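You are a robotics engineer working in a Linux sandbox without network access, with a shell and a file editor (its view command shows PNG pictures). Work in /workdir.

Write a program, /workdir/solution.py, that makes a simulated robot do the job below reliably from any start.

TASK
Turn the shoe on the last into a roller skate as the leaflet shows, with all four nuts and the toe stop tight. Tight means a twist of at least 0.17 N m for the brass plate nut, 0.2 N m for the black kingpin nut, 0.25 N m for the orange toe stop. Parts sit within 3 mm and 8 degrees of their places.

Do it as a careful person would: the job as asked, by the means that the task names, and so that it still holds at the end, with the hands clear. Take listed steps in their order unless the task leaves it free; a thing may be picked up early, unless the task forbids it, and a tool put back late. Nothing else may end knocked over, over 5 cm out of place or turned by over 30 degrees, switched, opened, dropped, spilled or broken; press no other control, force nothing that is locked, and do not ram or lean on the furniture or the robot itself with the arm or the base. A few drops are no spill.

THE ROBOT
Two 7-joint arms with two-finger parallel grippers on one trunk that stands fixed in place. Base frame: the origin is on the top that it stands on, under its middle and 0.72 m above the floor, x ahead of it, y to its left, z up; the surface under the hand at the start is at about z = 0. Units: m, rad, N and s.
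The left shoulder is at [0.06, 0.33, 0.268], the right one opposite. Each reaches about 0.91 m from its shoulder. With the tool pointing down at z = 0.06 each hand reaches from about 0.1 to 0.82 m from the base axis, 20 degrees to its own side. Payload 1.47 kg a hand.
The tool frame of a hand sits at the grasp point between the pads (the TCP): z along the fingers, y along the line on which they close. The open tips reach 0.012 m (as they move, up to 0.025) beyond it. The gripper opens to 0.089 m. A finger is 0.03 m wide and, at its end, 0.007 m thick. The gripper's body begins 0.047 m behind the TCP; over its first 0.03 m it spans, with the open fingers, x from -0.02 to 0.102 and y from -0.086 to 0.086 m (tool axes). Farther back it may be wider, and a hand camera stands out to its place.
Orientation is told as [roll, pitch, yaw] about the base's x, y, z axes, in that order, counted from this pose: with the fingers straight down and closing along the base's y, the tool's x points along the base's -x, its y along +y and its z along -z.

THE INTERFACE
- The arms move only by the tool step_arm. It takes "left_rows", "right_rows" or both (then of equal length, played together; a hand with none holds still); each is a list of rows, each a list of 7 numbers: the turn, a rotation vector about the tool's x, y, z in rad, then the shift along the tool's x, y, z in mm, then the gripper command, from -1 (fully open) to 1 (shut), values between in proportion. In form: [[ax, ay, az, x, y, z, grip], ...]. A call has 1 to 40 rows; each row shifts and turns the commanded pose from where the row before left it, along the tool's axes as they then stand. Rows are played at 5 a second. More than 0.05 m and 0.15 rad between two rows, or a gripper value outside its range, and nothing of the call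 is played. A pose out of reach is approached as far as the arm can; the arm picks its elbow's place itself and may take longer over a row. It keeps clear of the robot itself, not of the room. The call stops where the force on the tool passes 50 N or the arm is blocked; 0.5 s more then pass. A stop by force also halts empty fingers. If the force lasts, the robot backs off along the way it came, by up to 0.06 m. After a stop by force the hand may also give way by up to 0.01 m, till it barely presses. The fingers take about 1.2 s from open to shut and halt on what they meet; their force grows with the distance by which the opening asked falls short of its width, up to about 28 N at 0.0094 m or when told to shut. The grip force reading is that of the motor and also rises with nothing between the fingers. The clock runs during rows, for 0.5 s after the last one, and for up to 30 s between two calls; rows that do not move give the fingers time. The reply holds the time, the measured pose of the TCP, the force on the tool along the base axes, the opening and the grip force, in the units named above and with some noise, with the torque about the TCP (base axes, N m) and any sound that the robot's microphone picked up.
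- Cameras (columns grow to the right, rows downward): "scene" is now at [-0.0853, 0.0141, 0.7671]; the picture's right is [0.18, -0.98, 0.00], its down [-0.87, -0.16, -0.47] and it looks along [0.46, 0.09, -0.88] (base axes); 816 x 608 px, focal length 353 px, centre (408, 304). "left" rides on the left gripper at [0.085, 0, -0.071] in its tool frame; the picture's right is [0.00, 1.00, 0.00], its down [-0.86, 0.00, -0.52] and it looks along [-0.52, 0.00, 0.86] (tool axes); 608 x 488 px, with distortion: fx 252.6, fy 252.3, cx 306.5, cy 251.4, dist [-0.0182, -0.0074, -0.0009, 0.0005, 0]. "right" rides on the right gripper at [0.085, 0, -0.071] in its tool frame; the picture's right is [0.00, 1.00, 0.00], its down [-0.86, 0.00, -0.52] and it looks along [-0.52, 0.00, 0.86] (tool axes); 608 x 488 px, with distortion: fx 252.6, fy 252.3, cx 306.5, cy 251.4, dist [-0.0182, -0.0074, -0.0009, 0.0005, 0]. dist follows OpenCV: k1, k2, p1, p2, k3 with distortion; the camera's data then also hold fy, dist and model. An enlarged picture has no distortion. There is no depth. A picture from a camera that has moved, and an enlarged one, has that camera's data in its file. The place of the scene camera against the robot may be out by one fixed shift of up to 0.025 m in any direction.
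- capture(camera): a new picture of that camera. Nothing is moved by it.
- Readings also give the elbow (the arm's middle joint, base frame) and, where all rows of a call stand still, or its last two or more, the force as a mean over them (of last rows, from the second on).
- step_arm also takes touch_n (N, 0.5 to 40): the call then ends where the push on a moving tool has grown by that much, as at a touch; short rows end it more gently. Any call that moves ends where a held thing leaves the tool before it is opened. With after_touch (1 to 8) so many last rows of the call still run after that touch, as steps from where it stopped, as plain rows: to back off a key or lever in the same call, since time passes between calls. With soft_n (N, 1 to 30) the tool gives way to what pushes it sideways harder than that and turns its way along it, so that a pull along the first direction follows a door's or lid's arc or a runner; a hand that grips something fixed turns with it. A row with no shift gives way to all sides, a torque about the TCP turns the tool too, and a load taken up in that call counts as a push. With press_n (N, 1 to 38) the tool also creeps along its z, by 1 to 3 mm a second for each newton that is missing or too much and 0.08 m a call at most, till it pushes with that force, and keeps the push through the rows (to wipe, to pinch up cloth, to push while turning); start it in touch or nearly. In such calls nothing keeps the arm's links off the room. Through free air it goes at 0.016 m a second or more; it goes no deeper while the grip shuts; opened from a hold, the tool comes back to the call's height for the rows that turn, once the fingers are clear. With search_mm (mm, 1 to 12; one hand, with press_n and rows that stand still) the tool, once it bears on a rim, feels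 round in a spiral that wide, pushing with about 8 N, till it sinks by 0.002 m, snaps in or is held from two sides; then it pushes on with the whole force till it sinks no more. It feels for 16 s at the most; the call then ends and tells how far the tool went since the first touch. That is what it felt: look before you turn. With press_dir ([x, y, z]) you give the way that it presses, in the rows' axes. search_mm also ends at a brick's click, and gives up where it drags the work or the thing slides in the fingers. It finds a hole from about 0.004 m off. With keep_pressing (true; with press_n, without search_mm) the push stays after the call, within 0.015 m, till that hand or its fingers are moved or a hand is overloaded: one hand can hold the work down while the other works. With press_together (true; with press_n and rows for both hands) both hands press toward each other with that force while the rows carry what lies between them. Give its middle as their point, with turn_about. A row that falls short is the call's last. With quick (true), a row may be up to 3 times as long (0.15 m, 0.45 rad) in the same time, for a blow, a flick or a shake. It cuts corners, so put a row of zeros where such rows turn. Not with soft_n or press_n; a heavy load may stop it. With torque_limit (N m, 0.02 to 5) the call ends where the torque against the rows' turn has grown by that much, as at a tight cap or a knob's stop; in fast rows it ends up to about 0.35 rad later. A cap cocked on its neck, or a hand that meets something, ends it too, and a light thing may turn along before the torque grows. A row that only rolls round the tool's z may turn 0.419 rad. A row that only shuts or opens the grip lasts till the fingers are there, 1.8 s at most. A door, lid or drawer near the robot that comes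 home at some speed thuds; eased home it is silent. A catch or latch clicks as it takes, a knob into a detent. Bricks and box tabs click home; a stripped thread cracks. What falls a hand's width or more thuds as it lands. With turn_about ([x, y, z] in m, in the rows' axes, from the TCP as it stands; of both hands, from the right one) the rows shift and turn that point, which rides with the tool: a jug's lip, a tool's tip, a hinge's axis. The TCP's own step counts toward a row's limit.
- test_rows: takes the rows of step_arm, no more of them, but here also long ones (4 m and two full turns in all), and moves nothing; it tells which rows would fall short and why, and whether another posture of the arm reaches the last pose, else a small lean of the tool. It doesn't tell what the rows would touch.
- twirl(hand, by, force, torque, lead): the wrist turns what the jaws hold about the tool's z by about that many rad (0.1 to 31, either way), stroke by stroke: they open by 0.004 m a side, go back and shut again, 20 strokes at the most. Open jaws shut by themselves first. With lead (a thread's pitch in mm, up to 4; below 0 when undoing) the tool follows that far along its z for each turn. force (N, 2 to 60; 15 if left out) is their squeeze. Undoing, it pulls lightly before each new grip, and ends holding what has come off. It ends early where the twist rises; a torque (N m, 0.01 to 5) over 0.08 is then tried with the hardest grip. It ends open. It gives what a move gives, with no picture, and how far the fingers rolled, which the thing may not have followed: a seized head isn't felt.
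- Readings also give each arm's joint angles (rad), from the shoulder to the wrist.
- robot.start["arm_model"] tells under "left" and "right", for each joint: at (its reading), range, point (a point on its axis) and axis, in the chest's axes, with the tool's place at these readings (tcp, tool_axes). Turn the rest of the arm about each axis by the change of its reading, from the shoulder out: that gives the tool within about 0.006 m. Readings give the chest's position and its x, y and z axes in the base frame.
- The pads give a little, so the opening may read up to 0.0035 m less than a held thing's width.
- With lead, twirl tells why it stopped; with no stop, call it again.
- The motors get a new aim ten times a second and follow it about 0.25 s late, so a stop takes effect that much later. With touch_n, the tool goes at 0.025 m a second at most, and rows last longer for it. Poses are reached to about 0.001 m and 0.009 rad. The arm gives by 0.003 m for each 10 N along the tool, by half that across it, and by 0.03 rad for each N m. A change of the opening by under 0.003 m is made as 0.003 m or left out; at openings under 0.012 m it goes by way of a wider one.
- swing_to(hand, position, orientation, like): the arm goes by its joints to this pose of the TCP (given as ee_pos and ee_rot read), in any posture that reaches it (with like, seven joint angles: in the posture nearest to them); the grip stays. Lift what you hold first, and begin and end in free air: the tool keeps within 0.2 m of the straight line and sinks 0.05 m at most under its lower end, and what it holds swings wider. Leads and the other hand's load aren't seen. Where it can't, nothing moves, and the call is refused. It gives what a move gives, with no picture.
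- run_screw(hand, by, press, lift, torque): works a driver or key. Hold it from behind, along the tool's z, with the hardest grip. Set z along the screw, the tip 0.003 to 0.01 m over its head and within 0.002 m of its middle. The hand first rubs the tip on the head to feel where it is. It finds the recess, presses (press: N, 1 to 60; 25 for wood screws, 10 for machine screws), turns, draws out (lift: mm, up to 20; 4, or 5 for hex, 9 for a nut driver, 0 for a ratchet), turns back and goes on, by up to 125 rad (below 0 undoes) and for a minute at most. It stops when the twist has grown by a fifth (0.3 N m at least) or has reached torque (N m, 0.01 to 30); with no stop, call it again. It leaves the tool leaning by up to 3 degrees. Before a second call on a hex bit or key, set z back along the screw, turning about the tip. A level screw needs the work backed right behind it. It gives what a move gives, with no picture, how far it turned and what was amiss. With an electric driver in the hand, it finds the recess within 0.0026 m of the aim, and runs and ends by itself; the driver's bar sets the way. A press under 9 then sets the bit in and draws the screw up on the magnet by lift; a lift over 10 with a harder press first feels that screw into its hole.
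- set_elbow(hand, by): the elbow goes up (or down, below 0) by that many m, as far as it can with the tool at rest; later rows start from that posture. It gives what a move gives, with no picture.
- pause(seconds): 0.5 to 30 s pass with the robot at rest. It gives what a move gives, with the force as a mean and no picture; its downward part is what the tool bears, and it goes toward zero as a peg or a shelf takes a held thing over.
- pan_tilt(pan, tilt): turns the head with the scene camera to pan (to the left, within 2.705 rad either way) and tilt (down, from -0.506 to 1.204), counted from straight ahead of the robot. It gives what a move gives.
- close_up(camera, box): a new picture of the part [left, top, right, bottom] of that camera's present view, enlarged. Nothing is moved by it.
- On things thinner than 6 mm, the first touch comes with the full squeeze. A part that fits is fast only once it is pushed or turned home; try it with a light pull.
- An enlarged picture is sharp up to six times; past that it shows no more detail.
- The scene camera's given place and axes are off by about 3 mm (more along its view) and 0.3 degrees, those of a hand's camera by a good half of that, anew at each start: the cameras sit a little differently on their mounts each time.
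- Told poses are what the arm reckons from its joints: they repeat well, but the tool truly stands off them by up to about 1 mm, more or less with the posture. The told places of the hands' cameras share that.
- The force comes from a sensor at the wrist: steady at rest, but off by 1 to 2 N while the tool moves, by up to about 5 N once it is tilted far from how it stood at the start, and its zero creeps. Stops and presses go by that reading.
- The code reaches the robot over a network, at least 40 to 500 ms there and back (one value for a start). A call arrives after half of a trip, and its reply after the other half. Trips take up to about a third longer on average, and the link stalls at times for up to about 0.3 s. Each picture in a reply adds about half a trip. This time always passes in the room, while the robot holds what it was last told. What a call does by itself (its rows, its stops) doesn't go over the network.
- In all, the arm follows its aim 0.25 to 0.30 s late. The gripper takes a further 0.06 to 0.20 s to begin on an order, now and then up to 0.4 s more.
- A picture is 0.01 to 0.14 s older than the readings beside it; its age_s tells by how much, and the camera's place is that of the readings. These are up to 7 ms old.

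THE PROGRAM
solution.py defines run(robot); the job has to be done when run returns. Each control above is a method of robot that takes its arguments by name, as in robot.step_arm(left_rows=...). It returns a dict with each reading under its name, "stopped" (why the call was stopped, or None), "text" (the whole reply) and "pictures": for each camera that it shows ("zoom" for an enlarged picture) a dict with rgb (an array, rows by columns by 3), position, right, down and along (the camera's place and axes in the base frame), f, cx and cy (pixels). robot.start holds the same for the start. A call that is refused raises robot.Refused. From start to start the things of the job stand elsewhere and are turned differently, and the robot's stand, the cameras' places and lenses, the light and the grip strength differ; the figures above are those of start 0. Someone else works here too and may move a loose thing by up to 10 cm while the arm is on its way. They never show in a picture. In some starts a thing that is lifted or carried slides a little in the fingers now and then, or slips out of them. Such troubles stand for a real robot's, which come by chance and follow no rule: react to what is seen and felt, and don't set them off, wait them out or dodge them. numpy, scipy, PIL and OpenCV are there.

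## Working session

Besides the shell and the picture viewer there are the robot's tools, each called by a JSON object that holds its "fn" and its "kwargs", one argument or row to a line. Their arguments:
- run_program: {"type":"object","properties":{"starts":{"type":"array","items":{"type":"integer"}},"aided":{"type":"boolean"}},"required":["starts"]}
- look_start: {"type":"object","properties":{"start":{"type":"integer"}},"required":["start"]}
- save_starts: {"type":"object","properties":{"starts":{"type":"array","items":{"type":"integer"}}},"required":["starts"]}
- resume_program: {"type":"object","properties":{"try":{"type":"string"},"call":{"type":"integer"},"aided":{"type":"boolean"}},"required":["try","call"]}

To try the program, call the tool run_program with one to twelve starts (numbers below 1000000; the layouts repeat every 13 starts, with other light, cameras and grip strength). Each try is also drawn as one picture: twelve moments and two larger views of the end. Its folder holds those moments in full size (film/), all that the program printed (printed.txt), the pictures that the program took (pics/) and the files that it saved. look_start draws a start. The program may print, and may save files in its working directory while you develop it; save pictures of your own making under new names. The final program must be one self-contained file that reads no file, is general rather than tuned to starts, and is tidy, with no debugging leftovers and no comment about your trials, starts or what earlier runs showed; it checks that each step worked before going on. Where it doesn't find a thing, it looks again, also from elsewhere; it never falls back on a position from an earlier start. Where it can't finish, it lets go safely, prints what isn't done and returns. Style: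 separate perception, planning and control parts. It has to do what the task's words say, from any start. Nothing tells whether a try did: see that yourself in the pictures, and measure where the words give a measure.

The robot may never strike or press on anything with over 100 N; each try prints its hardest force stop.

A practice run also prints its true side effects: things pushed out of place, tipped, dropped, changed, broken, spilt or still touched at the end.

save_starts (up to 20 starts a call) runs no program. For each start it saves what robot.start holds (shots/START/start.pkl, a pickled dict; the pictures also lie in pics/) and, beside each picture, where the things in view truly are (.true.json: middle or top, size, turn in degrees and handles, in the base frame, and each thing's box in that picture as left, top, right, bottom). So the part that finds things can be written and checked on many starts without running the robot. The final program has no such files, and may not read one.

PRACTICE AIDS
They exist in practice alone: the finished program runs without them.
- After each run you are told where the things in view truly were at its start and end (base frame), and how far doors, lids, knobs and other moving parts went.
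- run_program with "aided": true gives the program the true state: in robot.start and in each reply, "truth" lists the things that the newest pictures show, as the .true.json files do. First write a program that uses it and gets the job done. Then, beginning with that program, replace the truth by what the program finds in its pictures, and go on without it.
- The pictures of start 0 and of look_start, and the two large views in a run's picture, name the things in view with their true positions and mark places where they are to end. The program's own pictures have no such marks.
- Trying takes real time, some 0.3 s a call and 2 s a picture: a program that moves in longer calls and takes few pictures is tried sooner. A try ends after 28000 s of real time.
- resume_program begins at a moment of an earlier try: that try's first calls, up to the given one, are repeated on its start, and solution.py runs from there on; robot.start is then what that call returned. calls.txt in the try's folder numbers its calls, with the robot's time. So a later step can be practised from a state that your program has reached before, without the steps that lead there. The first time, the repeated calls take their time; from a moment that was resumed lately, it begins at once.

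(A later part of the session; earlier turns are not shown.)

{"fn": "run_program", "kwargs": {
  "starts": [52,53,54,55,56,57,58,59,60,61,63,64],
  "aided": true
}}

```text
start 52: the program ran to its end; ended at 1224 s after 695 calls; force stops 0; side effects: none; picture: runs/018_start52/film.png
truly, at the start (base frame, m): blue skate plate middle [0.412, 0.053, 0.049], turned 90.0 degrees; red truck cushion middle [0.221, 0.477, 0.012], turned -29.0 degrees; skate truck middle [0.369, -0.18, 0.035], turned 179.0 degrees; white truck cushion middle [0.347, 0.223, 0.017], turned -102.0 degrees; cushion retainer middle [0.287, 0.369, 0.021], turned 90.0 degrees; red truck cushion middle [0.346, 0.457, 0.017], turned 14.0 degrees; skate truck middle [0.438, -0.351, 0.033], turned -87.0 degrees; white truck cushion middle [0.36, 0.132, 0.017], turned -119.0 degrees; cushion retainer middle [0.287, 0.431, 0.021], turned 90.0 degrees; green toe spacer middle [0.454, -0.178, 0.016], turned 37.0 degrees; brass plate nut middle [0.221, 0.366, 0.017], turned -152.0 degrees; black kingpin nut middle [0.285, 0.313, 0.017], turned -151.0 degrees; brass plate nut middle [0.175, 0.22, 0.017], turned -104.0 degrees; black kingpin nut middle [0.28, 0.228, 0.017], turned -38.0 degrees; orange toe stop middle [0.24, -0.265, 0.027], turned 165.0 degrees; skate shoe middle [0.267, 0.05, 0.09], turned 90.0 degrees
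truly, at the end (base frame, m): blue skate plate middle [0.265, 0.056, 0.179], turned 88.0 degrees; red truck cushion middle [0.266, 0.092, 0.168], turned -34.0 degrees; skate truck middle [0.262, -0.044, 0.186], turned -92.0 degrees; white truck cushion middle [0.263, -0.025, 0.185], turned -56.0 degrees; cushion retainer middle [0.263, -0.025, 0.194], turned -2.0 degrees; red truck cushion middle [0.263, -0.025, 0.168], turned -19.0 degrees; skate truck middle [0.267, 0.11, 0.186], turned 89.0 degrees; white truck cushion middle [0.266, 0.092, 0.185], turned -91.0 degrees; cushion retainer middle [0.266, 0.092, 0.194], turned -2.0 degrees; green toe spacer middle [0.268, 0.163, 0.161], turned 18.0 degrees; brass plate nut middle [0.265, 0.013, 0.162], turned -162.0 degrees; black kingpin nut middle [0.266, 0.091, 0.203], turned -160.0 degrees; brass plate nut middle [0.265, 0.055, 0.162], turned -118.0 degrees; black kingpin nut middle [0.263, -0.025, 0.203], turned 43.0 degrees; orange toe stop middle [0.268, 0.163, 0.182], turned 167.0 degrees
515 truck at the heel: the truck left the fingers
end 1223.5 cpu 204

start 53: the program ran to its end; ended at 1526 s after 1412 calls; force stops 0; side effects: skate low on the floor; picture: runs/018_start53/film.png
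truly, at the start (base frame, m): blue skate plate middle [0.412, 0.053, 0.049], turned 90.0 degrees; red truck cushion middle [0.332, 0.435, 0.017], turned -45.0 degrees; skate truck middle [0.201, -0.2, 0.035], turned 10.0 degrees; white truck cushion middle [0.474, 0.014, 0.012], turned -125.0 degrees; cushion retainer middle [0.287, 0.369, 0.021], turned 90.0 degrees; red truck cushion middle [0.477, 0.36, 0.011], turned 82.0 degrees; skate truck middle [0.269, -0.357, 0.038], turned -65.0 degrees; white truck cushion middle [0.181, 0.292, 0.017], turned 139.0 degrees; cushion retainer middle [0.287, 0.431, 0.021], turned 90.0 degrees; green toe spacer middle [0.455, -0.201, 0.016], turned 135.0 degrees; brass plate nut middle [0.36, 0.18, 0.017], turned -64.0 degrees; black kingpin nut middle [0.474, 0.238, 0.013], turned 90.0 degrees; brass plate nut middle [0.364, 0.297, 0.017], turned -96.0 degrees; black kingpin nut middle [0.18, 0.238, 0.017], turned -19.0 degrees; orange toe stop middle [0.388, -0.34, 0.027], turned -66.0 degrees; skate shoe middle [0.267, 0.05, 0.09], turned 90.0 degrees
truly, at the end (base frame, m): blue skate plate middle [0.266, 0.056, 0.179], turned 93.0 degrees; red truck cushion middle [0.27, -0.025, 0.169], turned -115.0 degrees; skate truck middle [0.201, -0.201, 0.035], turned 10.0 degrees; white truck cushion middle [0.475, 0.014, 0.012], turned -125.0 degrees; cushion retainer middle [0.287, 0.369, 0.021], turned 90.0 degrees; skate truck middle [0.269, -0.357, 0.037], turned -64.0 degrees; white truck cushion middle [0.181, 0.292, 0.017], turned 139.0 degrees; green toe spacer middle [0.455, -0.201, 0.016], turned 135.0 degrees; brass plate nut middle [0.267, 0.054, 0.162], turned -30.0 degrees; black kingpin nut middle [0.475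, 0.238, 0.013], turned 90.0 degrees; brass plate nut middle [0.267, 0.012, 0.162], turned -75.0 degrees; black kingpin nut middle [0.18, 0.238, 0.017], turned -19.0 degrees; orange toe stop middle [0.388, -0.34, 0.027], turned -66.0 degrees
199 plate: the plate left the fingers
563 red cushion at the toe: the red cushion left the fingers
886 red cushion at the toe: no red cushion is to be found
1211 red cushion at the toe: no red cushion is to be found
1518 red cushion at the toe: no red cushion is to be found
1518 Stopped: the red cushion at the toe could not be fitted.
1518 Not done: red cushion at the toe, truck at the heel, truck at the toe, white cushion at the heel, white cushion at the toe, retainer at the heel, retainer at the toe, black nut at the heel, black nut at the toe, green spacer, toe stop.
end 1525.9 cpu 613

start 54: the program ran to its end; ended at 1736 s after 1008 calls; force stops 0; side effects: none; picture: runs/018_start54/film.png
truly, at the start (base frame, m): blue skate plate middle [0.412, 0.053, 0.049], turned 90.0 degrees; red truck cushion middle [0.203, 0.292, 0.017], turned 139.0 degrees; skate truck middle [0.272, -0.181, 0.038], turned 90.0 degrees; white truck cushion middle [0.459, 0.281, 0.017], turned 137.0 degrees; cushion retainer middle [0.287, 0.369, 0.021], turned 90.0 degrees; red truck cushion middle [0.24, 0.396, 0.017], turned 64.0 degrees; skate truck middle [0.298, -0.359, 0.034], turned 91.0 degrees; white truck cushion middle [0.332, 0.369, 0.017], turned 19.0 degrees; cushion retainer middle [0.287, 0.431, 0.021], turned 90.0 degrees; green toe spacer middle [0.184, -0.127, 0.016], turned 84.0 degrees; brass plate nut middle [0.364, 0.484, 0.01], turned 179.0 degrees; black kingpin nut middle [0.385,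 0.23, 0.017], turned 37.0 degrees; brass plate nut middle [0.431, 0.406, 0.017], turned -152.0 degrees; black kingpin nut middle [0.442, 0.349, 0.017], turned -121.0 degrees; orange toe stop middle [0.42, -0.362, 0.027], turned -30.0 degrees; skate shoe middle [0.267, 0.05, 0.09], turned 90.0 degrees
truly, at the end (base frame, m): blue skate plate middle [0.264, 0.061, 0.179], turned 92.0 degrees; red truck cushion middle [0.203, 0.292, 0.017], turned 139.0 degrees; skate truck middle [0.272, -0.18, 0.038], turned 90.0 degrees; white truck cushion middle [0.459, 0.281, 0.017], turned 137.0 degrees; cushion retainer middle [0.287, 0.369, 0.021], turned 90.0 degrees; red truck cushion middle [0.24, 0.396, 0.017], turned 64.0 degrees; skate truck middle [0.297, -0.358, 0.034], turned 91.0 degrees; white truck cushion middle [0.332, 0.369, 0.017], turned 19.0 degrees; cushion retainer middle [0.287, 0.431, 0.021], turned 90.0 degrees; green toe spacer middle [0.184, -0.127, 0.016], turned 84.0 degrees; brass plate nut middle [0.265, 0.059, 0.163], turned -103.0 degrees; black kingpin nut middle [0.385, 0.23, 0.017], turned 37.0 degrees; brass plate nut middle [0.266, 0.017, 0.162], turned 82.0 degrees; black kingpin nut middle [0.442, 0.349, 0.017], turned -121.0 degrees; orange toe stop middle [0.42, -0.362, 0.027], turned -30.0 degrees
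417 plate: the plate left the fingers
462 plate: the plate left the fingers
675 brass nut at the toe: the brass nut is no longer where it was seen
739 brass nut at the toe: the brass nut left the fingers
1044 brass nut at the toe: the brass nut at the toe does not get tight
1061 brass nut at the toe: the fingers met something on their way to the brass nut
1267 brass nut at the toe: the brass nut at the toe does not get tight
1283 brass nut at the toe: the fingers met something on their way to the brass nut
1491 brass nut at the toe: the brass nut at the toe does not get tight
1508 brass nut at the toe: the fingers met something on their way to the brass nut
1715 brass nut at the toe: the brass nut at the toe does not get tight
1732 brass nut at the toe: the fingers met something on their way to the brass nut
1732 Stopped: the brass nut at the toe could not be fitted.
1732 Not done: brass nut at the toe, red cushion at the heel, red cushion at the toe, truck at the heel, truck at the toe, white cushion at the heel, white cushion at the toe, retainer at the heel, retainer at the toe, black nut at the heel, black nut at the toe, green spacer, toe stop.
end 1736.2 cpu 262

start 55: the program ran to its end; ended at 1264 s after 683 calls; force stops 0; side effects: none; picture: runs/018_start55/film.png
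truly, at the start (base frame, m): blue skate plate middle [0.412, 0.053, 0.049], turned 90.0 degrees; red truck cushion middle [0.231, 0.384, 0.017], turned 168.0 degrees; skate truck middle [0.314, -0.264, 0.035], turned 11.0 degrees; white truck cushion middle [0.415, 0.449, 0.017], turned -154.0 degrees; cushion retainer middle [0.287, 0.369, 0.021], turned 90.0 degrees; red truck cushion middle [0.464, 0.175, 0.017], turned -41.0 degrees; skate truck middle [0.222, -0.313, 0.035], turned 174.0 degrees; white truck cushion middle [0.434, 0.226, 0.017], turned -105.0 degrees; cushion retainer middle [0.287, 0.431, 0.021], turned 90.0 degrees; green toe spacer middle [0.211, -0.216, 0.016], turned -35.0 degrees; brass plate nut middle [0.36, 0.347, 0.017], turned 76.0 degrees; black kingpin nut middle [0.176, 0.311, 0.017], turned -5.0 degrees; brass plate nut middle [0.463, -0.033, 0.017], turned -171.0 degrees; black kingpin nut middle [0.402, 0.372, 0.017], turned -161.0 degrees; orange toe stop middle [0.296, -0.156, 0.027], turned 86.0 degrees; skate shoe middle [0.267, 0.05, 0.09], turned 90.0 degrees
truly, at the end (base frame, m): blue skate plate middle [0.269, 0.055, 0.179], turned 90.0 degrees; red truck cushion middle [0.269, 0.09, 0.168], turned -143.0 degrees; skate truck middle [0.27, -0.045, 0.186], turned -90.0 degrees; white truck cushion middle [0.27, -0.026, 0.185], turned 52.0 degrees; cushion retainer middle [0.269, 0.091, 0.194], turned 176.0 degrees; red truck cushion middle [0.27, -0.026, 0.168], turned 4.0 degrees; skate truck middle [0.269, 0.109, 0.186], turned 89.0 degrees; white truck cushion middle [0.268, 0.09, 0.185], turned -58.0 degrees; cushion retainer middle [0.27, -0.026, 0.194], turned 128.0 degrees; green toe spacer middle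 [0.269, 0.161, 0.161], turned -35.0 degrees; brass plate nut middle [0.269, 0.012, 0.162], turned 66.0 degrees; black kingpin nut middle [0.27, -0.026, 0.203], turned -12.0 degrees; brass plate nut middle [0.269, 0.054, 0.162], turned 177.0 degrees; black kingpin nut middle [0.269, 0.09, 0.203], turned -171.0 degrees; orange toe stop middle [0.268, 0.162, 0.182], turned 60.0 degrees
674 white cushion at the toe: the white cushion left the fingers
end 1264.0 cpu 166

start 56: the program ran to its end; ended at 2768 s after 1676 calls; force stops 0; side effects: none; picture: runs/018_start56/film.png
truly, at the start (base frame, m): blue skate plate middle [0.412, 0.053, 0.049], turned 90.0 degrees; red truck cushion middle [0.364, 0.195, 0.017], turned -160.0 degrees; skate truck middle [0.205, -0.18, 0.035], turned 139.0 degrees; white truck cushion middle [0.331, 0.3, 0.017], turned -46.0 degrees; cushion retainer middle [0.287, 0.369, 0.021], turned 90.0 degrees; red truck cushion middle [0.463, 0.16, 0.017], turned -174.0 degrees; skate truck middle [0.335, -0.381, 0.031], turned 117.0 degrees; white truck cushion middle [0.213, 0.251, 0.017], turned 51.0 degrees; cushion retainer middle [0.287, 0.431, 0.021], turned 90.0 degrees; green toe spacer middle [0.303, -0.241, 0.016], turned 133.0 degrees; brass plate nut middle [0.183, 0.322, 0.017], turned 24.0 degrees; black kingpin nut middle [0.373, 0.401, 0.017], turned 7.0 degrees; brass plate nut middle [0.228, 0.307, 0.017], turned 118.0 degrees; black kingpin nut middle [0.396, 0.468, 0.017], turned -110.0 degrees; orange toe stop middle [0.442, -0.287, 0.027], turned 62.0 degrees; skate shoe middle [0.267, 0.05, 0.09], turned 90.0 degrees
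truly, at the end (base frame, m): blue skate plate middle [0.267, 0.057, 0.179], turned 91.0 degrees; red truck cushion middle [0.266, 0.092, 0.169], turned -58.0 degrees; skate truck middle [0.266, 0.111, 0.187], turned 92.0 degrees; white truck cushion middle [0.269, -0.025, 0.185], turned -46.0 degrees; cushion retainer middle [0.266, 0.093, 0.194], turned 2.0 degrees; red truck cushion middle [0.269, -0.024, 0.168], turned -126.0 degrees; skate truck middle [0.269, -0.043, 0.186], turned -89.0 degrees; white truck cushion middle [0.266, 0.093, 0.186], turned 53.0 degrees; green toe spacer middle [0.303, -0.241, 0.016], turned 133.0 degrees; brass plate nut middle [0.267, 0.056, 0.162], turned -2.0 degrees; black kingpin nut middle [0.33, 0.161, 0.017], turned 28.0 degrees; brass plate nut middle [0.267, 0.014, 0.162], turned 94.0 degrees; black kingpin nut middle [0.268, -0.024, 0.203], turned -116.0 degrees; orange toe stop middle [0.442, -0.287, 0.027], turned 62.0 degrees
363 brass nut at the toe: the jaws did not get the brass nut
388 brass nut at the toe: the brass nut is no longer where it was seen
630 red cushion at the toe: the red cushion left the fingers
1259 black nut at the toe: the black nut left the fingers
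1285 black nut at the toe: there is no way to take the black nut
1337 black nut at the toe: there is no way to take the black nut
1581 black nut at the toe: the black nut is no longer where it was seen
1895 black nut at the toe: the black nut is no longer where it was seen
2006 black nut at the toe: the black nut is no longer where it was seen
2171 black nut at the toe: the black nut is no longer where it was seen
2422 black nut at the toe: the black nut is no longer where it was seen
2597 black nut at the toe: the black nut is no longer where it was seen
2762 black nut at the toe: the black nut is no longer where it was seen
2762 Stopped: the black nut at the toe could not be fitted.
2762 Not done: black nut at the toe, green spacer, toe stop.
end 2767.8 cpu 527

start 57: the program ran to its end; ended at 1424 s after 775 calls; force stops 0; side effects: none; picture: runs/018_start57/film.png
truly, at the start (base frame, m): blue skate plate middle [0.412, 0.053, 0.049], turned 90.0 degrees; red truck cushion middle [0.484, 0.393, 0.011], turned 85.0 degrees; skate truck middle [0.258, -0.171, 0.035], turned -45.0 degrees; white truck cushion middle [0.175, 0.102, 0.017], turned -7.0 degrees; cushion retainer middle [0.287, 0.369, 0.021], turned 90.0 degrees; red truck cushion middle [0.235, 0.478, 0.012], turned -112.0 degrees; skate truck middle [0.355, -0.399, 0.025], turned 92.0 degrees; white truck cushion middle [0.371, 0.258, 0.017], turned -6.0 degrees; cushion retainer middle [0.287, 0.431, 0.021], turned 90.0 degrees; green toe spacer middle [0.378, -0.154, 0.016], turned 128.0 degrees; brass plate nut middle [0.477, 0.074, 0.011], turned -100.0 degrees; black kingpin nut middle [0.264, 0.319, 0.017], turned 77.0 degrees; brass plate nut middle [0.426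, 0.456, 0.017], turned 7.0 degrees; black kingpin nut middle [0.431, 0.228, 0.017], turned 18.0 degrees; orange toe stop middle [0.215, -0.321, 0.027], turned 149.0 degrees; skate shoe middle [0.267, 0.05, 0.09], turned 90.0 degrees
truly, at the end (base frame, m): blue skate plate middle [0.27, 0.056, 0.179], turned 89.0 degrees; red truck cushion middle [0.271, 0.091, 0.168], turned 72.0 degrees; skate truck middle [0.271, 0.11, 0.186], turned 88.0 degrees; white truck cushion middle [0.27, 0.091, 0.185], turned -95.0 degrees; cushion retainer middle [0.27, 0.091, 0.194], turned 178.0 degrees; red truck cushion middle [0.268, -0.025, 0.168], turned -114.0 degrees; skate truck middle [0.268, -0.044, 0.186], turned -92.0 degrees; white truck cushion middle [0.268, -0.025, 0.185], turned -41.0 degrees; cushion retainer middle [0.268, -0.025, 0.194], turned 143.0 degrees; green toe spacer middle [0.273, 0.162, 0.161], turned 126.0 degrees; brass plate nut middle [0.269, 0.055, 0.162], turned -137.0 degrees; black kingpin nut middle [0.271, 0.091, 0.203], turned 83.0 degrees; brass plate nut middle [0.269, 0.013, 0.162], turned 30.0 degrees; black kingpin nut middle [0.268, -0.025, 0.203], turned 13.0 degrees; orange toe stop middle [0.272, 0.163, 0.182], turned 136.0 degrees
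307 brass nut at the toe: the brass nut left the fingers
592 truck at the heel: the truck left the fingers
1326 toe stop: the toe stop left the fingers
end 1423.9 cpu 204

start 58: the program ran to its end; ended at 1376 s after 769 calls; force stops 0; side effects: none; picture: runs/018_start58/film.png
truly, at the start (base frame, m): blue skate plate middle [0.412, 0.053, 0.049], turned 90.0 degrees; red truck cushion middle [0.385, 0.422, 0.017], turned -156.0 degrees; skate truck middle [0.272, -0.181, 0.038], turned 90.0 degrees; white truck cushion middle [0.458, 0.289, 0.017], turned -169.0 degrees; cushion retainer middle [0.287, 0.369, 0.021], turned 90.0 degrees; red truck cushion middle [0.367, 0.153, 0.017], turned 177.0 degrees; skate truck middle [0.257, -0.403, 0.027], turned 106.0 degrees; white truck cushion middle [0.294, 0.236, 0.017], turned 63.0 degrees; cushion retainer middle [0.287, 0.431, 0.021], turned 90.0 degrees; green toe spacer middle [0.452, -0.336, 0.016], turned 87.0 degrees; brass plate nut middle [0.384, 0.292, 0.017], turned -60.0 degrees; black kingpin nut middle [0.196, 0.361, 0.017], turned -107.0 degrees; brass plate nut middle [0.428, 0.391, 0.017], turned 164.0 degrees; black kingpin nut middle [0.2, 0.46, 0.017], turned 94.0 degrees; orange toe stop middle [0.388, -0.346, 0.027], turned 109.0 degrees; skate shoe middle [0.267, 0.05, 0.09], turned 90.0 degrees
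truly, at the end (base frame, m): blue skate plate middle [0.265, 0.056, 0.179], turned 92.0 degrees; red truck cushion middle [0.267, -0.025, 0.168], turned -96.0 degrees; skate truck middle [0.269, -0.044, 0.186], turned -89.0 degrees; white truck cushion middle [0.264, 0.091, 0.185], turned 113.0 degrees; cushion retainer middle [0.263, 0.091, 0.194], turned -85.0 degrees; red truck cushion middle [0.264, 0.091, 0.168], turned -105.0 degrees; skate truck middle [0.264, 0.11, 0.186], turned 91.0 degrees; white truck cushion middle [0.268, -0.025, 0.185], turned 78.0 degrees; cushion retainer middle [0.269, -0.025, 0.194], turned 163.0 degrees; green toe spacer middle [0.262, 0.162, 0.161], turned 92.0 degrees; brass plate nut middle [0.266, 0.054, 0.162], turned -64.0 degrees; black kingpin nut middle [0.268, -0.025, 0.203], turned 71.0 degrees; brass plate nut middle [0.266, 0.012, 0.162], turned 157.0 degrees; black kingpin nut middle [0.264, 0.091, 0.203], turned 81.0 degrees; orange toe stop middle [0.262, 0.163, 0.182], turned 100.0 degrees
108 plate: the plate left the fingers
311 brass nut at the toe: the jaws did not get the brass nut
332 brass nut at the toe: the brass nut is no longer where it was seen
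380 brass nut at the toe: the brass nut left the fingers
903 black nut at the heel: the black nut left the fingers
1080 black nut at the toe: the black nut left the fingers
end 1376.0 cpu 182

start 59: the program ran to its end; ended at 1306 s after 726 calls; force stops 0; side effects: none; picture: runs/018_start59/film.png
truly, at the start (base frame, m): blue skate plate middle [0.412, 0.053, 0.049], turned 90.0 degrees; red truck cushion middle [0.407, 0.468, 0.017], turned 80.0 degrees; skate truck middle [0.23, -0.335, 0.036], turned -93.0 degrees; white truck cushion middle [0.403, 0.27, 0.017], turned -134.0 degrees; cushion retainer middle [0.287, 0.369, 0.021], turned 90.0 degrees; red truck cushion middle [0.241, 0.434, 0.017], turned 77.0 degrees; skate truck middle [0.4, -0.377, 0.032], turned 112.0 degrees; white truck cushion middle [0.198, 0.277, 0.017], turned 29.0 degrees; cushion retainer middle [0.287, 0.431, 0.021], turned 90.0 degrees; green toe spacer middle [0.308, -0.141, 0.016], turned 101.0 degrees; brass plate nut middle [0.456, 0.18, 0.017], turned 92.0 degrees; black kingpin nut middle [0.458, 0.413, 0.017], turned -122.0 degrees; brass plate nut middle [0.172, 0.195, 0.017], turned -104.0 degrees; black kingpin nut middle [0.315, 0.266, 0.017], turned -126.0 degrees; orange toe stop middle [0.381, -0.236, 0.027], turned 118.0 degrees; skate shoe middle [0.267, 0.05, 0.09], turned 90.0 degrees
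truly, at the end (base frame, m): blue skate plate middle [0.267, 0.058, 0.179], turned 90.0 degrees; red truck cushion middle [0.267, 0.093, 0.168], turned 129.0 degrees; skate truck middle [0.267, -0.042, 0.186], turned -91.0 degrees; white truck cushion middle [0.267, -0.024, 0.185], turned -122.0 degrees; cushion retainer middle [0.267, 0.093, 0.194], turned -2.0 degrees; red truck cushion middle [0.267, -0.024, 0.168], turned 89.0 degrees; skate truck middle [0.267, 0.113, 0.186], turned 89.0 degrees; white truck cushion middle [0.268, 0.093, 0.185], turned 128.0 degrees; cushion retainer middle [0.267, -0.024, 0.194], turned 179.0 degrees; green toe spacer middle [0.268, 0.165, 0.161], turned 146.0 degrees; brass plate nut middle [0.267, 0.014, 0.162], turned 86.0 degrees; black kingpin nut middle [0.267, 0.093, 0.203], turned -130.0 degrees; brass plate nut middle [0.267, 0.056, 0.162], turned -55.0 degrees; black kingpin nut middle [0.267, -0.023, 0.203], turned -136.0 degrees; orange toe stop middle [0.267, 0.165, 0.182], turned 121.0 degrees
458 red cushion at the heel: the red cushion left the fingers
543 red cushion at the toe: the red cushion left the fingers
1194 toe stop: the toe stop left the fingers
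end 1306.1 cpu 193

start 60: the program ran to its end; ended at 1836 s after 1745 calls; force stops 0; side effects: none; picture: runs/018_start60/film.png
truly, at the start (base frame, m): blue skate plate middle [0.412, 0.053, 0.049], turned 90.0 degrees; red truck cushion middle [0.173, -0.043, 0.017], turned 35.0 degrees; skate truck middle [0.327, -0.143, 0.035], turned -105.0 degrees; white truck cushion middle [0.262, 0.304, 0.017], turned 14.0 degrees; cushion retainer middle [0.287, 0.369, 0.021], turned 90.0 degrees; red truck cushion middle [0.248, 0.397, 0.017], turned 76.0 degrees; skate truck middle [0.379, -0.32, 0.035], turned -27.0 degrees; white truck cushion middle [0.222, 0.468, 0.017], turned -151.0 degrees; cushion retainer middle [0.287, 0.431, 0.021], turned 90.0 degrees; green toe spacer middle [0.279, -0.269, 0.016], turned -135.0 degrees; brass plate nut middle [0.451, 0.386, 0.017], turned -73.0 degrees; black kingpin nut middle [0.177, 0.261, 0.017], turned 26.0 degrees; brass plate nut middle [0.176, 0.154, 0.017], turned 12.0 degrees; black kingpin nut middle [0.478, 0.209, 0.012], turned -90.0 degrees; orange toe stop middle [0.241, -0.436, 0.016], turned 135.0 degrees; skate shoe middle [0.267, 0.05, 0.09], turned 90.0 degrees
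truly, at the end (base frame, m): blue skate plate middle [0.368, 0.047, 0.045], turned 88.0 degrees; red truck cushion middle [0.173, -0.043, 0.017], turned 35.0 degrees; skate truck middle [0.327, -0.143, 0.035], turned -105.0 degrees; white truck cushion middle [0.262, 0.304, 0.017], turned 14.0 degrees; cushion retainer middle [0.287, 0.369, 0.021], turned 90.0 degrees; skate truck middle [0.379, -0.32, 0.035], turned -27.0 degrees; cushion retainer middle [0.287, 0.431, 0.021], turned 90.0 degrees; green toe spacer middle [0.279, -0.269, 0.016], turned -135.0 degrees; brass plate nut middle [0.451, 0.386, 0.017], turned -73.0 degrees; black kingpin nut middle [0.177, 0.261, 0.017], turned 26.0 degrees; brass plate nut middle [0.176, 0.154, 0.017], turned 12.0 degrees; black kingpin nut middle [0.478, 0.209, 0.012], turned -90.0 degrees; orange toe stop middle [0.241, -0.436, 0.016], turned 135.0 degrees
190 plate: the plate left the fingers
214 plate: there is no way to take the plate
225 plate: there is no way to take the plate
595 plate: there is no way to take the plate
609 plate: there is no way to take the plate
984 plate: there is no way to take the plate
997 plate: there is no way to take the plate
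1402 plate: there is no way to take the plate
1415 plate: there is no way to take the plate
1829 plate: there is no way to take the plate
1829 Stopped: the plate could not be fitted.
1829 Not done: plate, brass nut at the heel, brass nut at the toe, red cushion at the heel, red cushion at the toe, truck at the heel, truck at the toe, white cushion at the heel, white cushion at the toe, retainer at the heel, retainer at the toe, black nut at the heel, black nut at the toe, green spacer, toe stop.
end 1836.1 cpu 917

start 61: the program ran to its end; ended at 5285 s after 3773 calls; force stops 0; side effects: none; picture: runs/018_start61/film.png
truly, at the start (base frame, m): blue skate plate middle [0.412, 0.053, 0.049], turned 90.0 degrees; red truck cushion middle [0.337, 0.432, 0.017], turned 79.0 degrees; skate truck middle [0.207, -0.207, 0.035], turned -133.0 degrees; white truck cushion middle [0.461, 0.31, 0.017], turned -166.0 degrees; cushion retainer middle [0.287, 0.369, 0.021], turned 90.0 degrees; red truck cushion middle [0.284, 0.305, 0.017], turned -31.0 degrees; skate truck middle [0.316, -0.332, 0.035], turned 1.0 degrees; white truck cushion middle [0.182, 0.231, 0.017], turned -22.0 degrees; cushion retainer middle [0.287, 0.431, 0.021], turned 90.0 degrees; green toe spacer middle [0.241, -0.321, 0.016], turned -156.0 degrees; brass plate nut middle [0.304, 0.232, 0.017], turned 35.0 degrees; black kingpin nut middle [0.211, 0.421, 0.017], turned 61.0 degrees; brass plate nut middle [0.477, 0.141, 0.011], turned -169.0 degrees; black kingpin nut middle [0.216, 0.302, 0.017], turned -97.0 degrees; orange toe stop middle [0.347, -0.161, 0.027], turned 90.0 degrees; skate shoe middle [0.267, 0.05, 0.09], turned 90.0 degrees
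truly, at the end (base frame, m): blue skate plate middle [0.269, 0.056, 0.179], turned 90.0 degrees; red truck cushion middle [0.272, -0.021, 0.209], turned 14.0 degrees; skate truck middle [0.207, -0.207, 0.035], turned -133.0 degrees; white truck cushion middle [0.461, 0.31, 0.017], turned -166.0 degrees; cushion retainer middle [0.287, 0.369, 0.021], turned 90.0 degrees; red truck cushion middle [0.421, 0.245, 0.017], turned -165.0 degrees; skate truck middle [0.316, -0.332, 0.035], turned 1.0 degrees; white truck cushion middle [0.182, 0.231, 0.017], turned -22.0 degrees; cushion retainer middle [0.287, 0.431, 0.021], turned 90.0 degrees; green toe spacer middle [0.241, -0.321, 0.016], turned -156.0 degrees; brass plate nut middle [0.268, 0.013, 0.162], turned 27.0 degrees; brass plate nut middle [0.268, 0.055, 0.162], turned -170.0 degrees; black kingpin nut middle [0.216, 0.302, 0.017], turned -97.0 degrees; orange toe stop middle [0.347, -0.161, 0.027], turned 90.0 degrees
316 brass nut at the toe: the brass nut left the fingers
585 red cushion at the heel: the red cushion left the fingers
1093 red cushion at the heel: the red cushion met something above its pin
1594 red cushion at the heel: the red cushion met something above its pin
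2097 red cushion at the heel: the red cushion met something above its pin
2622 red cushion at the heel: the red cushion met something above its pin
3151 red cushion at the heel: the red cushion met something above its pin
3652 red cushion at the heel: the red cushion met something above its pin
4183 red cushion at the heel: the red cushion met something above its pin
4705 red cushion at the heel: the red cushion met something above its pin
5262 red cushion at the heel: the red cushion met something above its pin
5262 Stopped: the red cushion at the heel could not be fitted.
5262 Not done: red cushion at the heel, red cushion at the toe, truck at the heel, truck at the toe, white cushion at the heel, white cushion at the toe, retainer at the heel, retainer at the toe, black nut at the heel, black nut at the toe, green spacer, toe stop.
end 5284.5 cpu 1558

start 63: the program ran to its end; ended at 1490 s after 810 calls; force stops 0; side effects: none; picture: runs/018_start63/film.png
truly, at the start (base frame, m): blue skate plate middle [0.412, 0.003, 0.049], turned 90.0 degrees; red truck cushion middle [0.196, 0.307, 0.017], turned 35.0 degrees; skate truck middle [0.217, -0.189, 0.035], turned -88.0 degrees; white truck cushion middle [0.275, 0.438, 0.011], turned 0.0 degrees; cushion retainer middle [0.287, 0.319, 0.021], turned 90.0 degrees; red truck cushion middle [0.456, 0.272, 0.017], turned 19.0 degrees; skate truck middle [0.284, -0.284, 0.035], turned -75.0 degrees; white truck cushion middle [0.341, 0.192, 0.017], turned 145.0 degrees; cushion retainer middle [0.287, 0.381, 0.021], turned 90.0 degrees; green toe spacer middle [0.452, -0.367, 0.016], turned 43.0 degrees; brass plate nut middle [0.205, 0.246, 0.017], turned -174.0 degrees; black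 kingpin nut middle [0.353, 0.238, 0.017], turned 141.0 degrees; brass plate nut middle [0.195, 0.204, 0.017], turned 168.0 degrees; black kingpin nut middle [0.284, 0.188, 0.017], turned -131.0 degrees; orange toe stop middle [0.381, -0.419, 0.027], turned -99.0 degrees; skate shoe middle [0.267, 0.0, 0.09], turned 90.0 degrees
truly, at the end (base frame, m): blue skate plate middle [0.266, 0.005, 0.179], turned 91.0 degrees; red truck cushion middle [0.264, 0.041, 0.168], turned 123.0 degrees; skate truck middle [0.265, 0.06, 0.186], turned 90.0 degrees; white truck cushion middle [0.264, 0.04, 0.185], turned -88.0 degrees; cushion retainer middle [0.267, -0.075, 0.194], turned -24.0 degrees; red truck cushion middle [0.266, -0.075, 0.168], turned 124.0 degrees; skate truck middle [0.267, -0.094, 0.186], turned -89.0 degrees; white truck cushion middle [0.266, -0.075, 0.185], turned 107.0 degrees; cushion retainer middle [0.265, 0.041, 0.194], turned -1.0 degrees; green toe spacer middle [0.264, 0.112, 0.161], turned 74.0 degrees; brass plate nut middle [0.266, 0.004, 0.162], turned -133.0 degrees; black kingpin nut middle [0.265, 0.04, 0.203], turned 135.0 degrees; brass plate nut middle [0.266, -0.038, 0.162], turned -157.0 degrees; black kingpin nut middle [0.267, -0.076, 0.203], turned -145.0 degrees; orange toe stop middle [0.264, 0.112, 0.182], turned -110.0 degrees
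170 brass nut at the heel: the jaws did not get the brass nut
348 brass nut at the toe: the brass nut left the fingers
644 red cushion at the heel: the red cushion left the fingers
end 1489.5 cpu 252

start 64: the program ran to its end; ended at 1633 s after 851 calls; force stops 0; side effects: none; picture: runs/018_start64/film.png
truly, at the start (base frame, m): blue skate plate middle [0.412, 0.053, 0.049], turned 90.0 degrees; red truck cushion middle [0.36, 0.029, 0.017], turned -32.0 degrees; skate truck middle [0.222, -0.208, 0.035], turned -125.0 degrees; white truck cushion middle [0.464, 0.433, 0.017], turned -76.0 degrees; cushion retainer middle [0.287, 0.369, 0.021], turned 90.0 degrees; red truck cushion middle [0.253, 0.248, 0.017], turned 138.0 degrees; skate truck middle [0.415, -0.396, 0.025], turned 90.0 degrees; white truck cushion middle [0.197, 0.323, 0.017], turned -170.0 degrees; cushion retainer middle [0.287, 0.431, 0.021], turned 90.0 degrees; green toe spacer middle [0.465, -0.089, 0.016], turned 48.0 degrees; brass plate nut middle [0.22, 0.443, 0.017], turned -48.0 degrees; black kingpin nut middle [0.35, 0.414, 0.017], turned -87.0 degrees; brass plate nut middle [0.371, 0.315, 0.017], turned -81.0 degrees; black kingpin nut middle [0.199, 0.236, 0.017], turned -132.0 degrees; orange toe stop middle [0.461, -0.261, 0.027], turned -93.0 degrees; skate shoe middle [0.267, 0.05, 0.09], turned 90.0 degrees
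truly, at the end (base frame, m): blue skate plate middle [0.266, 0.056, 0.179], turned 90.0 degrees; red truck cushion middle [0.265, -0.024, 0.168], turned 28.0 degrees; skate truck middle [0.265, -0.043, 0.186], turned -90.0 degrees; white truck cushion middle [0.266, 0.091, 0.185], turned -93.0 degrees; cushion retainer middle [0.266, 0.092, 0.194], turned 178.0 degrees; red truck cushion middle [0.265, 0.091, 0.168], turned 150.0 degrees; skate truck middle [0.265, 0.11, 0.186], turned 89.0 degrees; white truck cushion middle [0.265, -0.025, 0.185], turned 17.0 degrees; cushion retainer middle [0.265, -0.025, 0.194], turned 169.0 degrees; green toe spacer middle [0.266, 0.164, 0.161], turned 17.0 degrees; brass plate nut middle [0.265, 0.055, 0.162], turned -61.0 degrees; black kingpin nut middle [0.266, 0.091, 0.203], turned -97.0 degrees; brass plate nut middle [0.265, 0.013, 0.162], turned -78.0 degrees; black kingpin nut middle [0.265, -0.025, 0.203], turned -95.0 degrees; orange toe stop middle [0.266, 0.163, 0.182], turned -105.0 degrees
117 plate: the plate left the fingers
203 brass nut at the heel: the brass nut left the fingers
382 brass nut at the toe: the jaws did not get the brass nut
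402 brass nut at the toe: the brass nut is no longer where it was seen
730 truck at the toe: the truck left the fingers
918 white cushion at the heel: the white cushion left the fingers
1056 retainer at the toe: the retainer is no longer where it was seen
1103 retainer at the toe: the retainer left the fingers
end 1632.6 cpu 262
```

```bash
cd /workdir/runs; for n in 52 53 54 55 56 57 58 59 60 61 63 64; do echo "== $n"; grep -h "FORCED\|left the tool\|it stayed" 018_start$n/log.txt | cut -c1-110; done; echo; grep -n "lower \|##\|find_in_hand\|look_at_pin" 018_start54/log.txt | cut -c1-220 | head -50
```

```text
== 52
[288 515]   . step_ r 3  [ 372.8 -194.7   79. ] [-24.   0. -91.] F [0.  0.1 0.2] Tz 0.02 w 0.0 j7 -1.33 STOP 1
== 53
[168 199]   . swing l 0  [423.2  35.6 238.9] [-1.  0. 90.] F [ 2.8 -3.8  2.1] Tz 0.01 w 11.2 j7 -0.89 stopped 
[373 560] ## FORCED DROP red cushion at the toe [480.3 322.  293.5]
== 54
[355 417]   . step_ r 3  [411.8  43.9 106.9] [  0.   0. -90.] F [-0.3 -0.7 -0.5] Tz 0.01 w 22.0 j7 -0.74 STOP 
[382 458] ## FORCED DROP plate [405.8  40.6 197.3]
[523 739]   . swing l 0  [365.8 499.3 316.9] [-0.  0. 52.] F [-0.1 -0.4  0.1] Tz 0.0 w 0.0 j7 -2.73 stopped (l
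== 55
[386 672] ## FORCED DROP white cushion at the toe [438.5 223.1  92.6]
== 56
[298 627] ## FORCED DROP red cushion at the toe [345.8 166.5 284.6]
[612 1256] ## FORCED DROP black nut at the toe [328.3 160.5 250.3]
== 57
[178 304] ## FORCED DROP brass nut at the toe [420.7  45.8 147.1]
[340 589] ## FORCED DROP truck at the heel [276.4 -90.1 270.7]
[730 1323] ## FORCED DROP toe stop [272.1 162.8 242.1]
== 58
[73 105] ## FORCED DROP plate [415.5  33.3 101.1]
[234 377] ## FORCED DROP brass nut at the toe [397.2 392.  207.1]
[526 903]   . swing l 0  [364.1 176.8 304.3] [  0.  11. 146.] F [ 1.4 -0.2 -0.5] Tz 0.0 w 0.0 j7 -0.19 stopped
[619 1077] ## FORCED DROP black nut at the toe [207.7 468.3  93.9]
== 59
[246 455] ## FORCED DROP red cushion at the heel [289.  462.5 235.3]
[296 540] ## FORCED DROP red cushion at the toe [409.  468.4 294.4]
[666 1191] ## FORCED DROP toe stop [ 391.4 -232.4  254.3]
== 60
[137 187] ## FORCED DROP plate [377.6  24.8 282.4]
== 61
[160 313] ## FORCED DROP brass nut at the toe [417.9  87.6 151.1]
[297 582] ## FORCED DROP red cushion at the heel [269.  -25.  231.5]
== 63
[193 345] ## FORCED DROP brass nut at the toe [318. 168. 282.]
[346 641] ## FORCED DROP red cushion at the heel [439.4 157.7 280.3]
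== 64
[74 114] ## FORCED DROP plate [416.   35.2 264.3]
[129 203]   . step_ l 3  [370.5 317.7  98.6] [-0.  0. 90.] F [-0.1  0.2  0.1] Tz -0.01 w 0.0 j7 -1.54 STOP 3 (
[390 728] ## FORCED DROP truck at the toe [315.5  77.2 259.9]
[482 915] ## FORCED DROP white cushion at the heel [293.  314.3 211.7]
[594 1100] ## FORCED DROP retainer at the toe [313.5 365.7 150.8]

617:[355 417] ## plate: the plate left the fingers
624:[359 424] look_at_pin plate h 7.7 q 0.15 cpu 1.4
657:[382 458] ## FORCED DROP plate [405.8  40.6 197.3]
660:[384 462] ## plate: the plate left the fingers
667:[388 469] look_at_pin plate h 7.4 q 0.16 cpu 1.3
698:[410 504] find_in_hand plate was [-14.3   0.   24. ] now [-14.6   0.   24.4] change [-0.3  0.  -0.4] [-0.2  0.3  0.1] q 0.67 ERR [ 0.  -0.3 -0.2] true tilt 1 yaw 90.0 cpu 0.7
701:[412 510] lower plate off [-0.   0.3  0.2] cpu 0.0
706:[415 513] look_at_pin plate h 0.1 q 0.82 cpu 0.7
707:[415 513] ## plate: done
735:[438 549] find_in_hand brass nut was [ 2.9  0.  21.1] now [ 2.5  0.  20.9] change [0.3 0.  0.2] [-0.   0.2  0. ] q 0.59 ERR [0.1 0.1 0.8] true tilt 1 yaw 87.0 cpu 0.1
738:[440 554] lower brass nut at the heel off [ 0.5 -1.3  0.6] cpu 0.0
787:[486 665] look_at_pin brass nut at the heel h 0.2 q 0.66 cpu 0.6
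788:[486 665] ## brass nut at the heel: done
800:[494 675] ## brass nut at the toe: the brass nut is no longer where it was seen
814:[503 692] look_at_pin brass nut at the toe h -0.9 q 0.17 cpu 0.8
843:[523 739] ## brass nut at the toe: the brass nut left the fingers
857:[532 755] look_at_pin brass nut at the toe h -1.0 q 0.18 cpu 0.8
947:[592 844] find_in_hand brass nut was [ 3.2  0.  20.2] now [ 3.5 -0.  20.7] change [-0.3  0.  -0.5] [ 0.  -0.1  0. ] q 0.58 ERR [-0.2 -0.1 -0.1] true tilt 180 yaw -15.0 cpu 0.1
952:[596 853] lower brass nut at the toe off [ 0.1 -0.1 -1.3] cpu 0.0
1035:[678 1044] ## brass nut at the toe: the brass nut at the toe does not get tight
1044:[684 1052] look_at_pin brass nut at the toe h -0.4 q 0.76 cpu 0.2
1050:[689 1061] ## brass nut at the toe: the fingers met something on their way to the brass nut
1059:[695 1069] look_at_pin brass nut at the toe h 1.2 q 0.75 cpu 0.2
1150:[785 1267] ## brass nut at the toe: the brass nut at the toe does not get tight
1159:[791 1274] look_at_pin brass nut at the toe h -1.3 q 0.72 cpu 0.3
1165:[796 1283] ## brass nut at the toe: the fingers met something on their way to the brass nut
1174:[802 1292] look_at_pin brass nut at the toe h 1.8 q 0.64 cpu 0.2
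1263:[890 1491] ## brass nut at the toe: the brass nut at the toe does not get tight
1272:[896 1499] look_at_pin brass nut at the toe h -0.6 q 0.68 cpu 0.2
1278:[901 1508] ## brass nut at the toe: the fingers met something on their way to the brass nut
1287:[907 1516] look_at_pin brass nut at the toe h 1.1 q 0.63 cpu 0.2
1376:[995 1715] ## brass nut at the toe: the brass nut at the toe does not get tight
1385:[1001 1723] look_at_pin brass nut at the toe h -0.1 q 0.72 cpu 0.2
1391:[1006 1732] ## brass nut at the toe: the fingers met something on their way to the brass nut
1392:[1006 1732] ## Stopped: the brass nut at the toe could not be fitted.
1393:[1006 1732] ## Not done: brass nut at the toe, red cushion at the heel, red cushion at the toe, truck at the heel, truck at the toe, white cushion at the heel, white cushion at the toe, retainer at the heel, retaine
```

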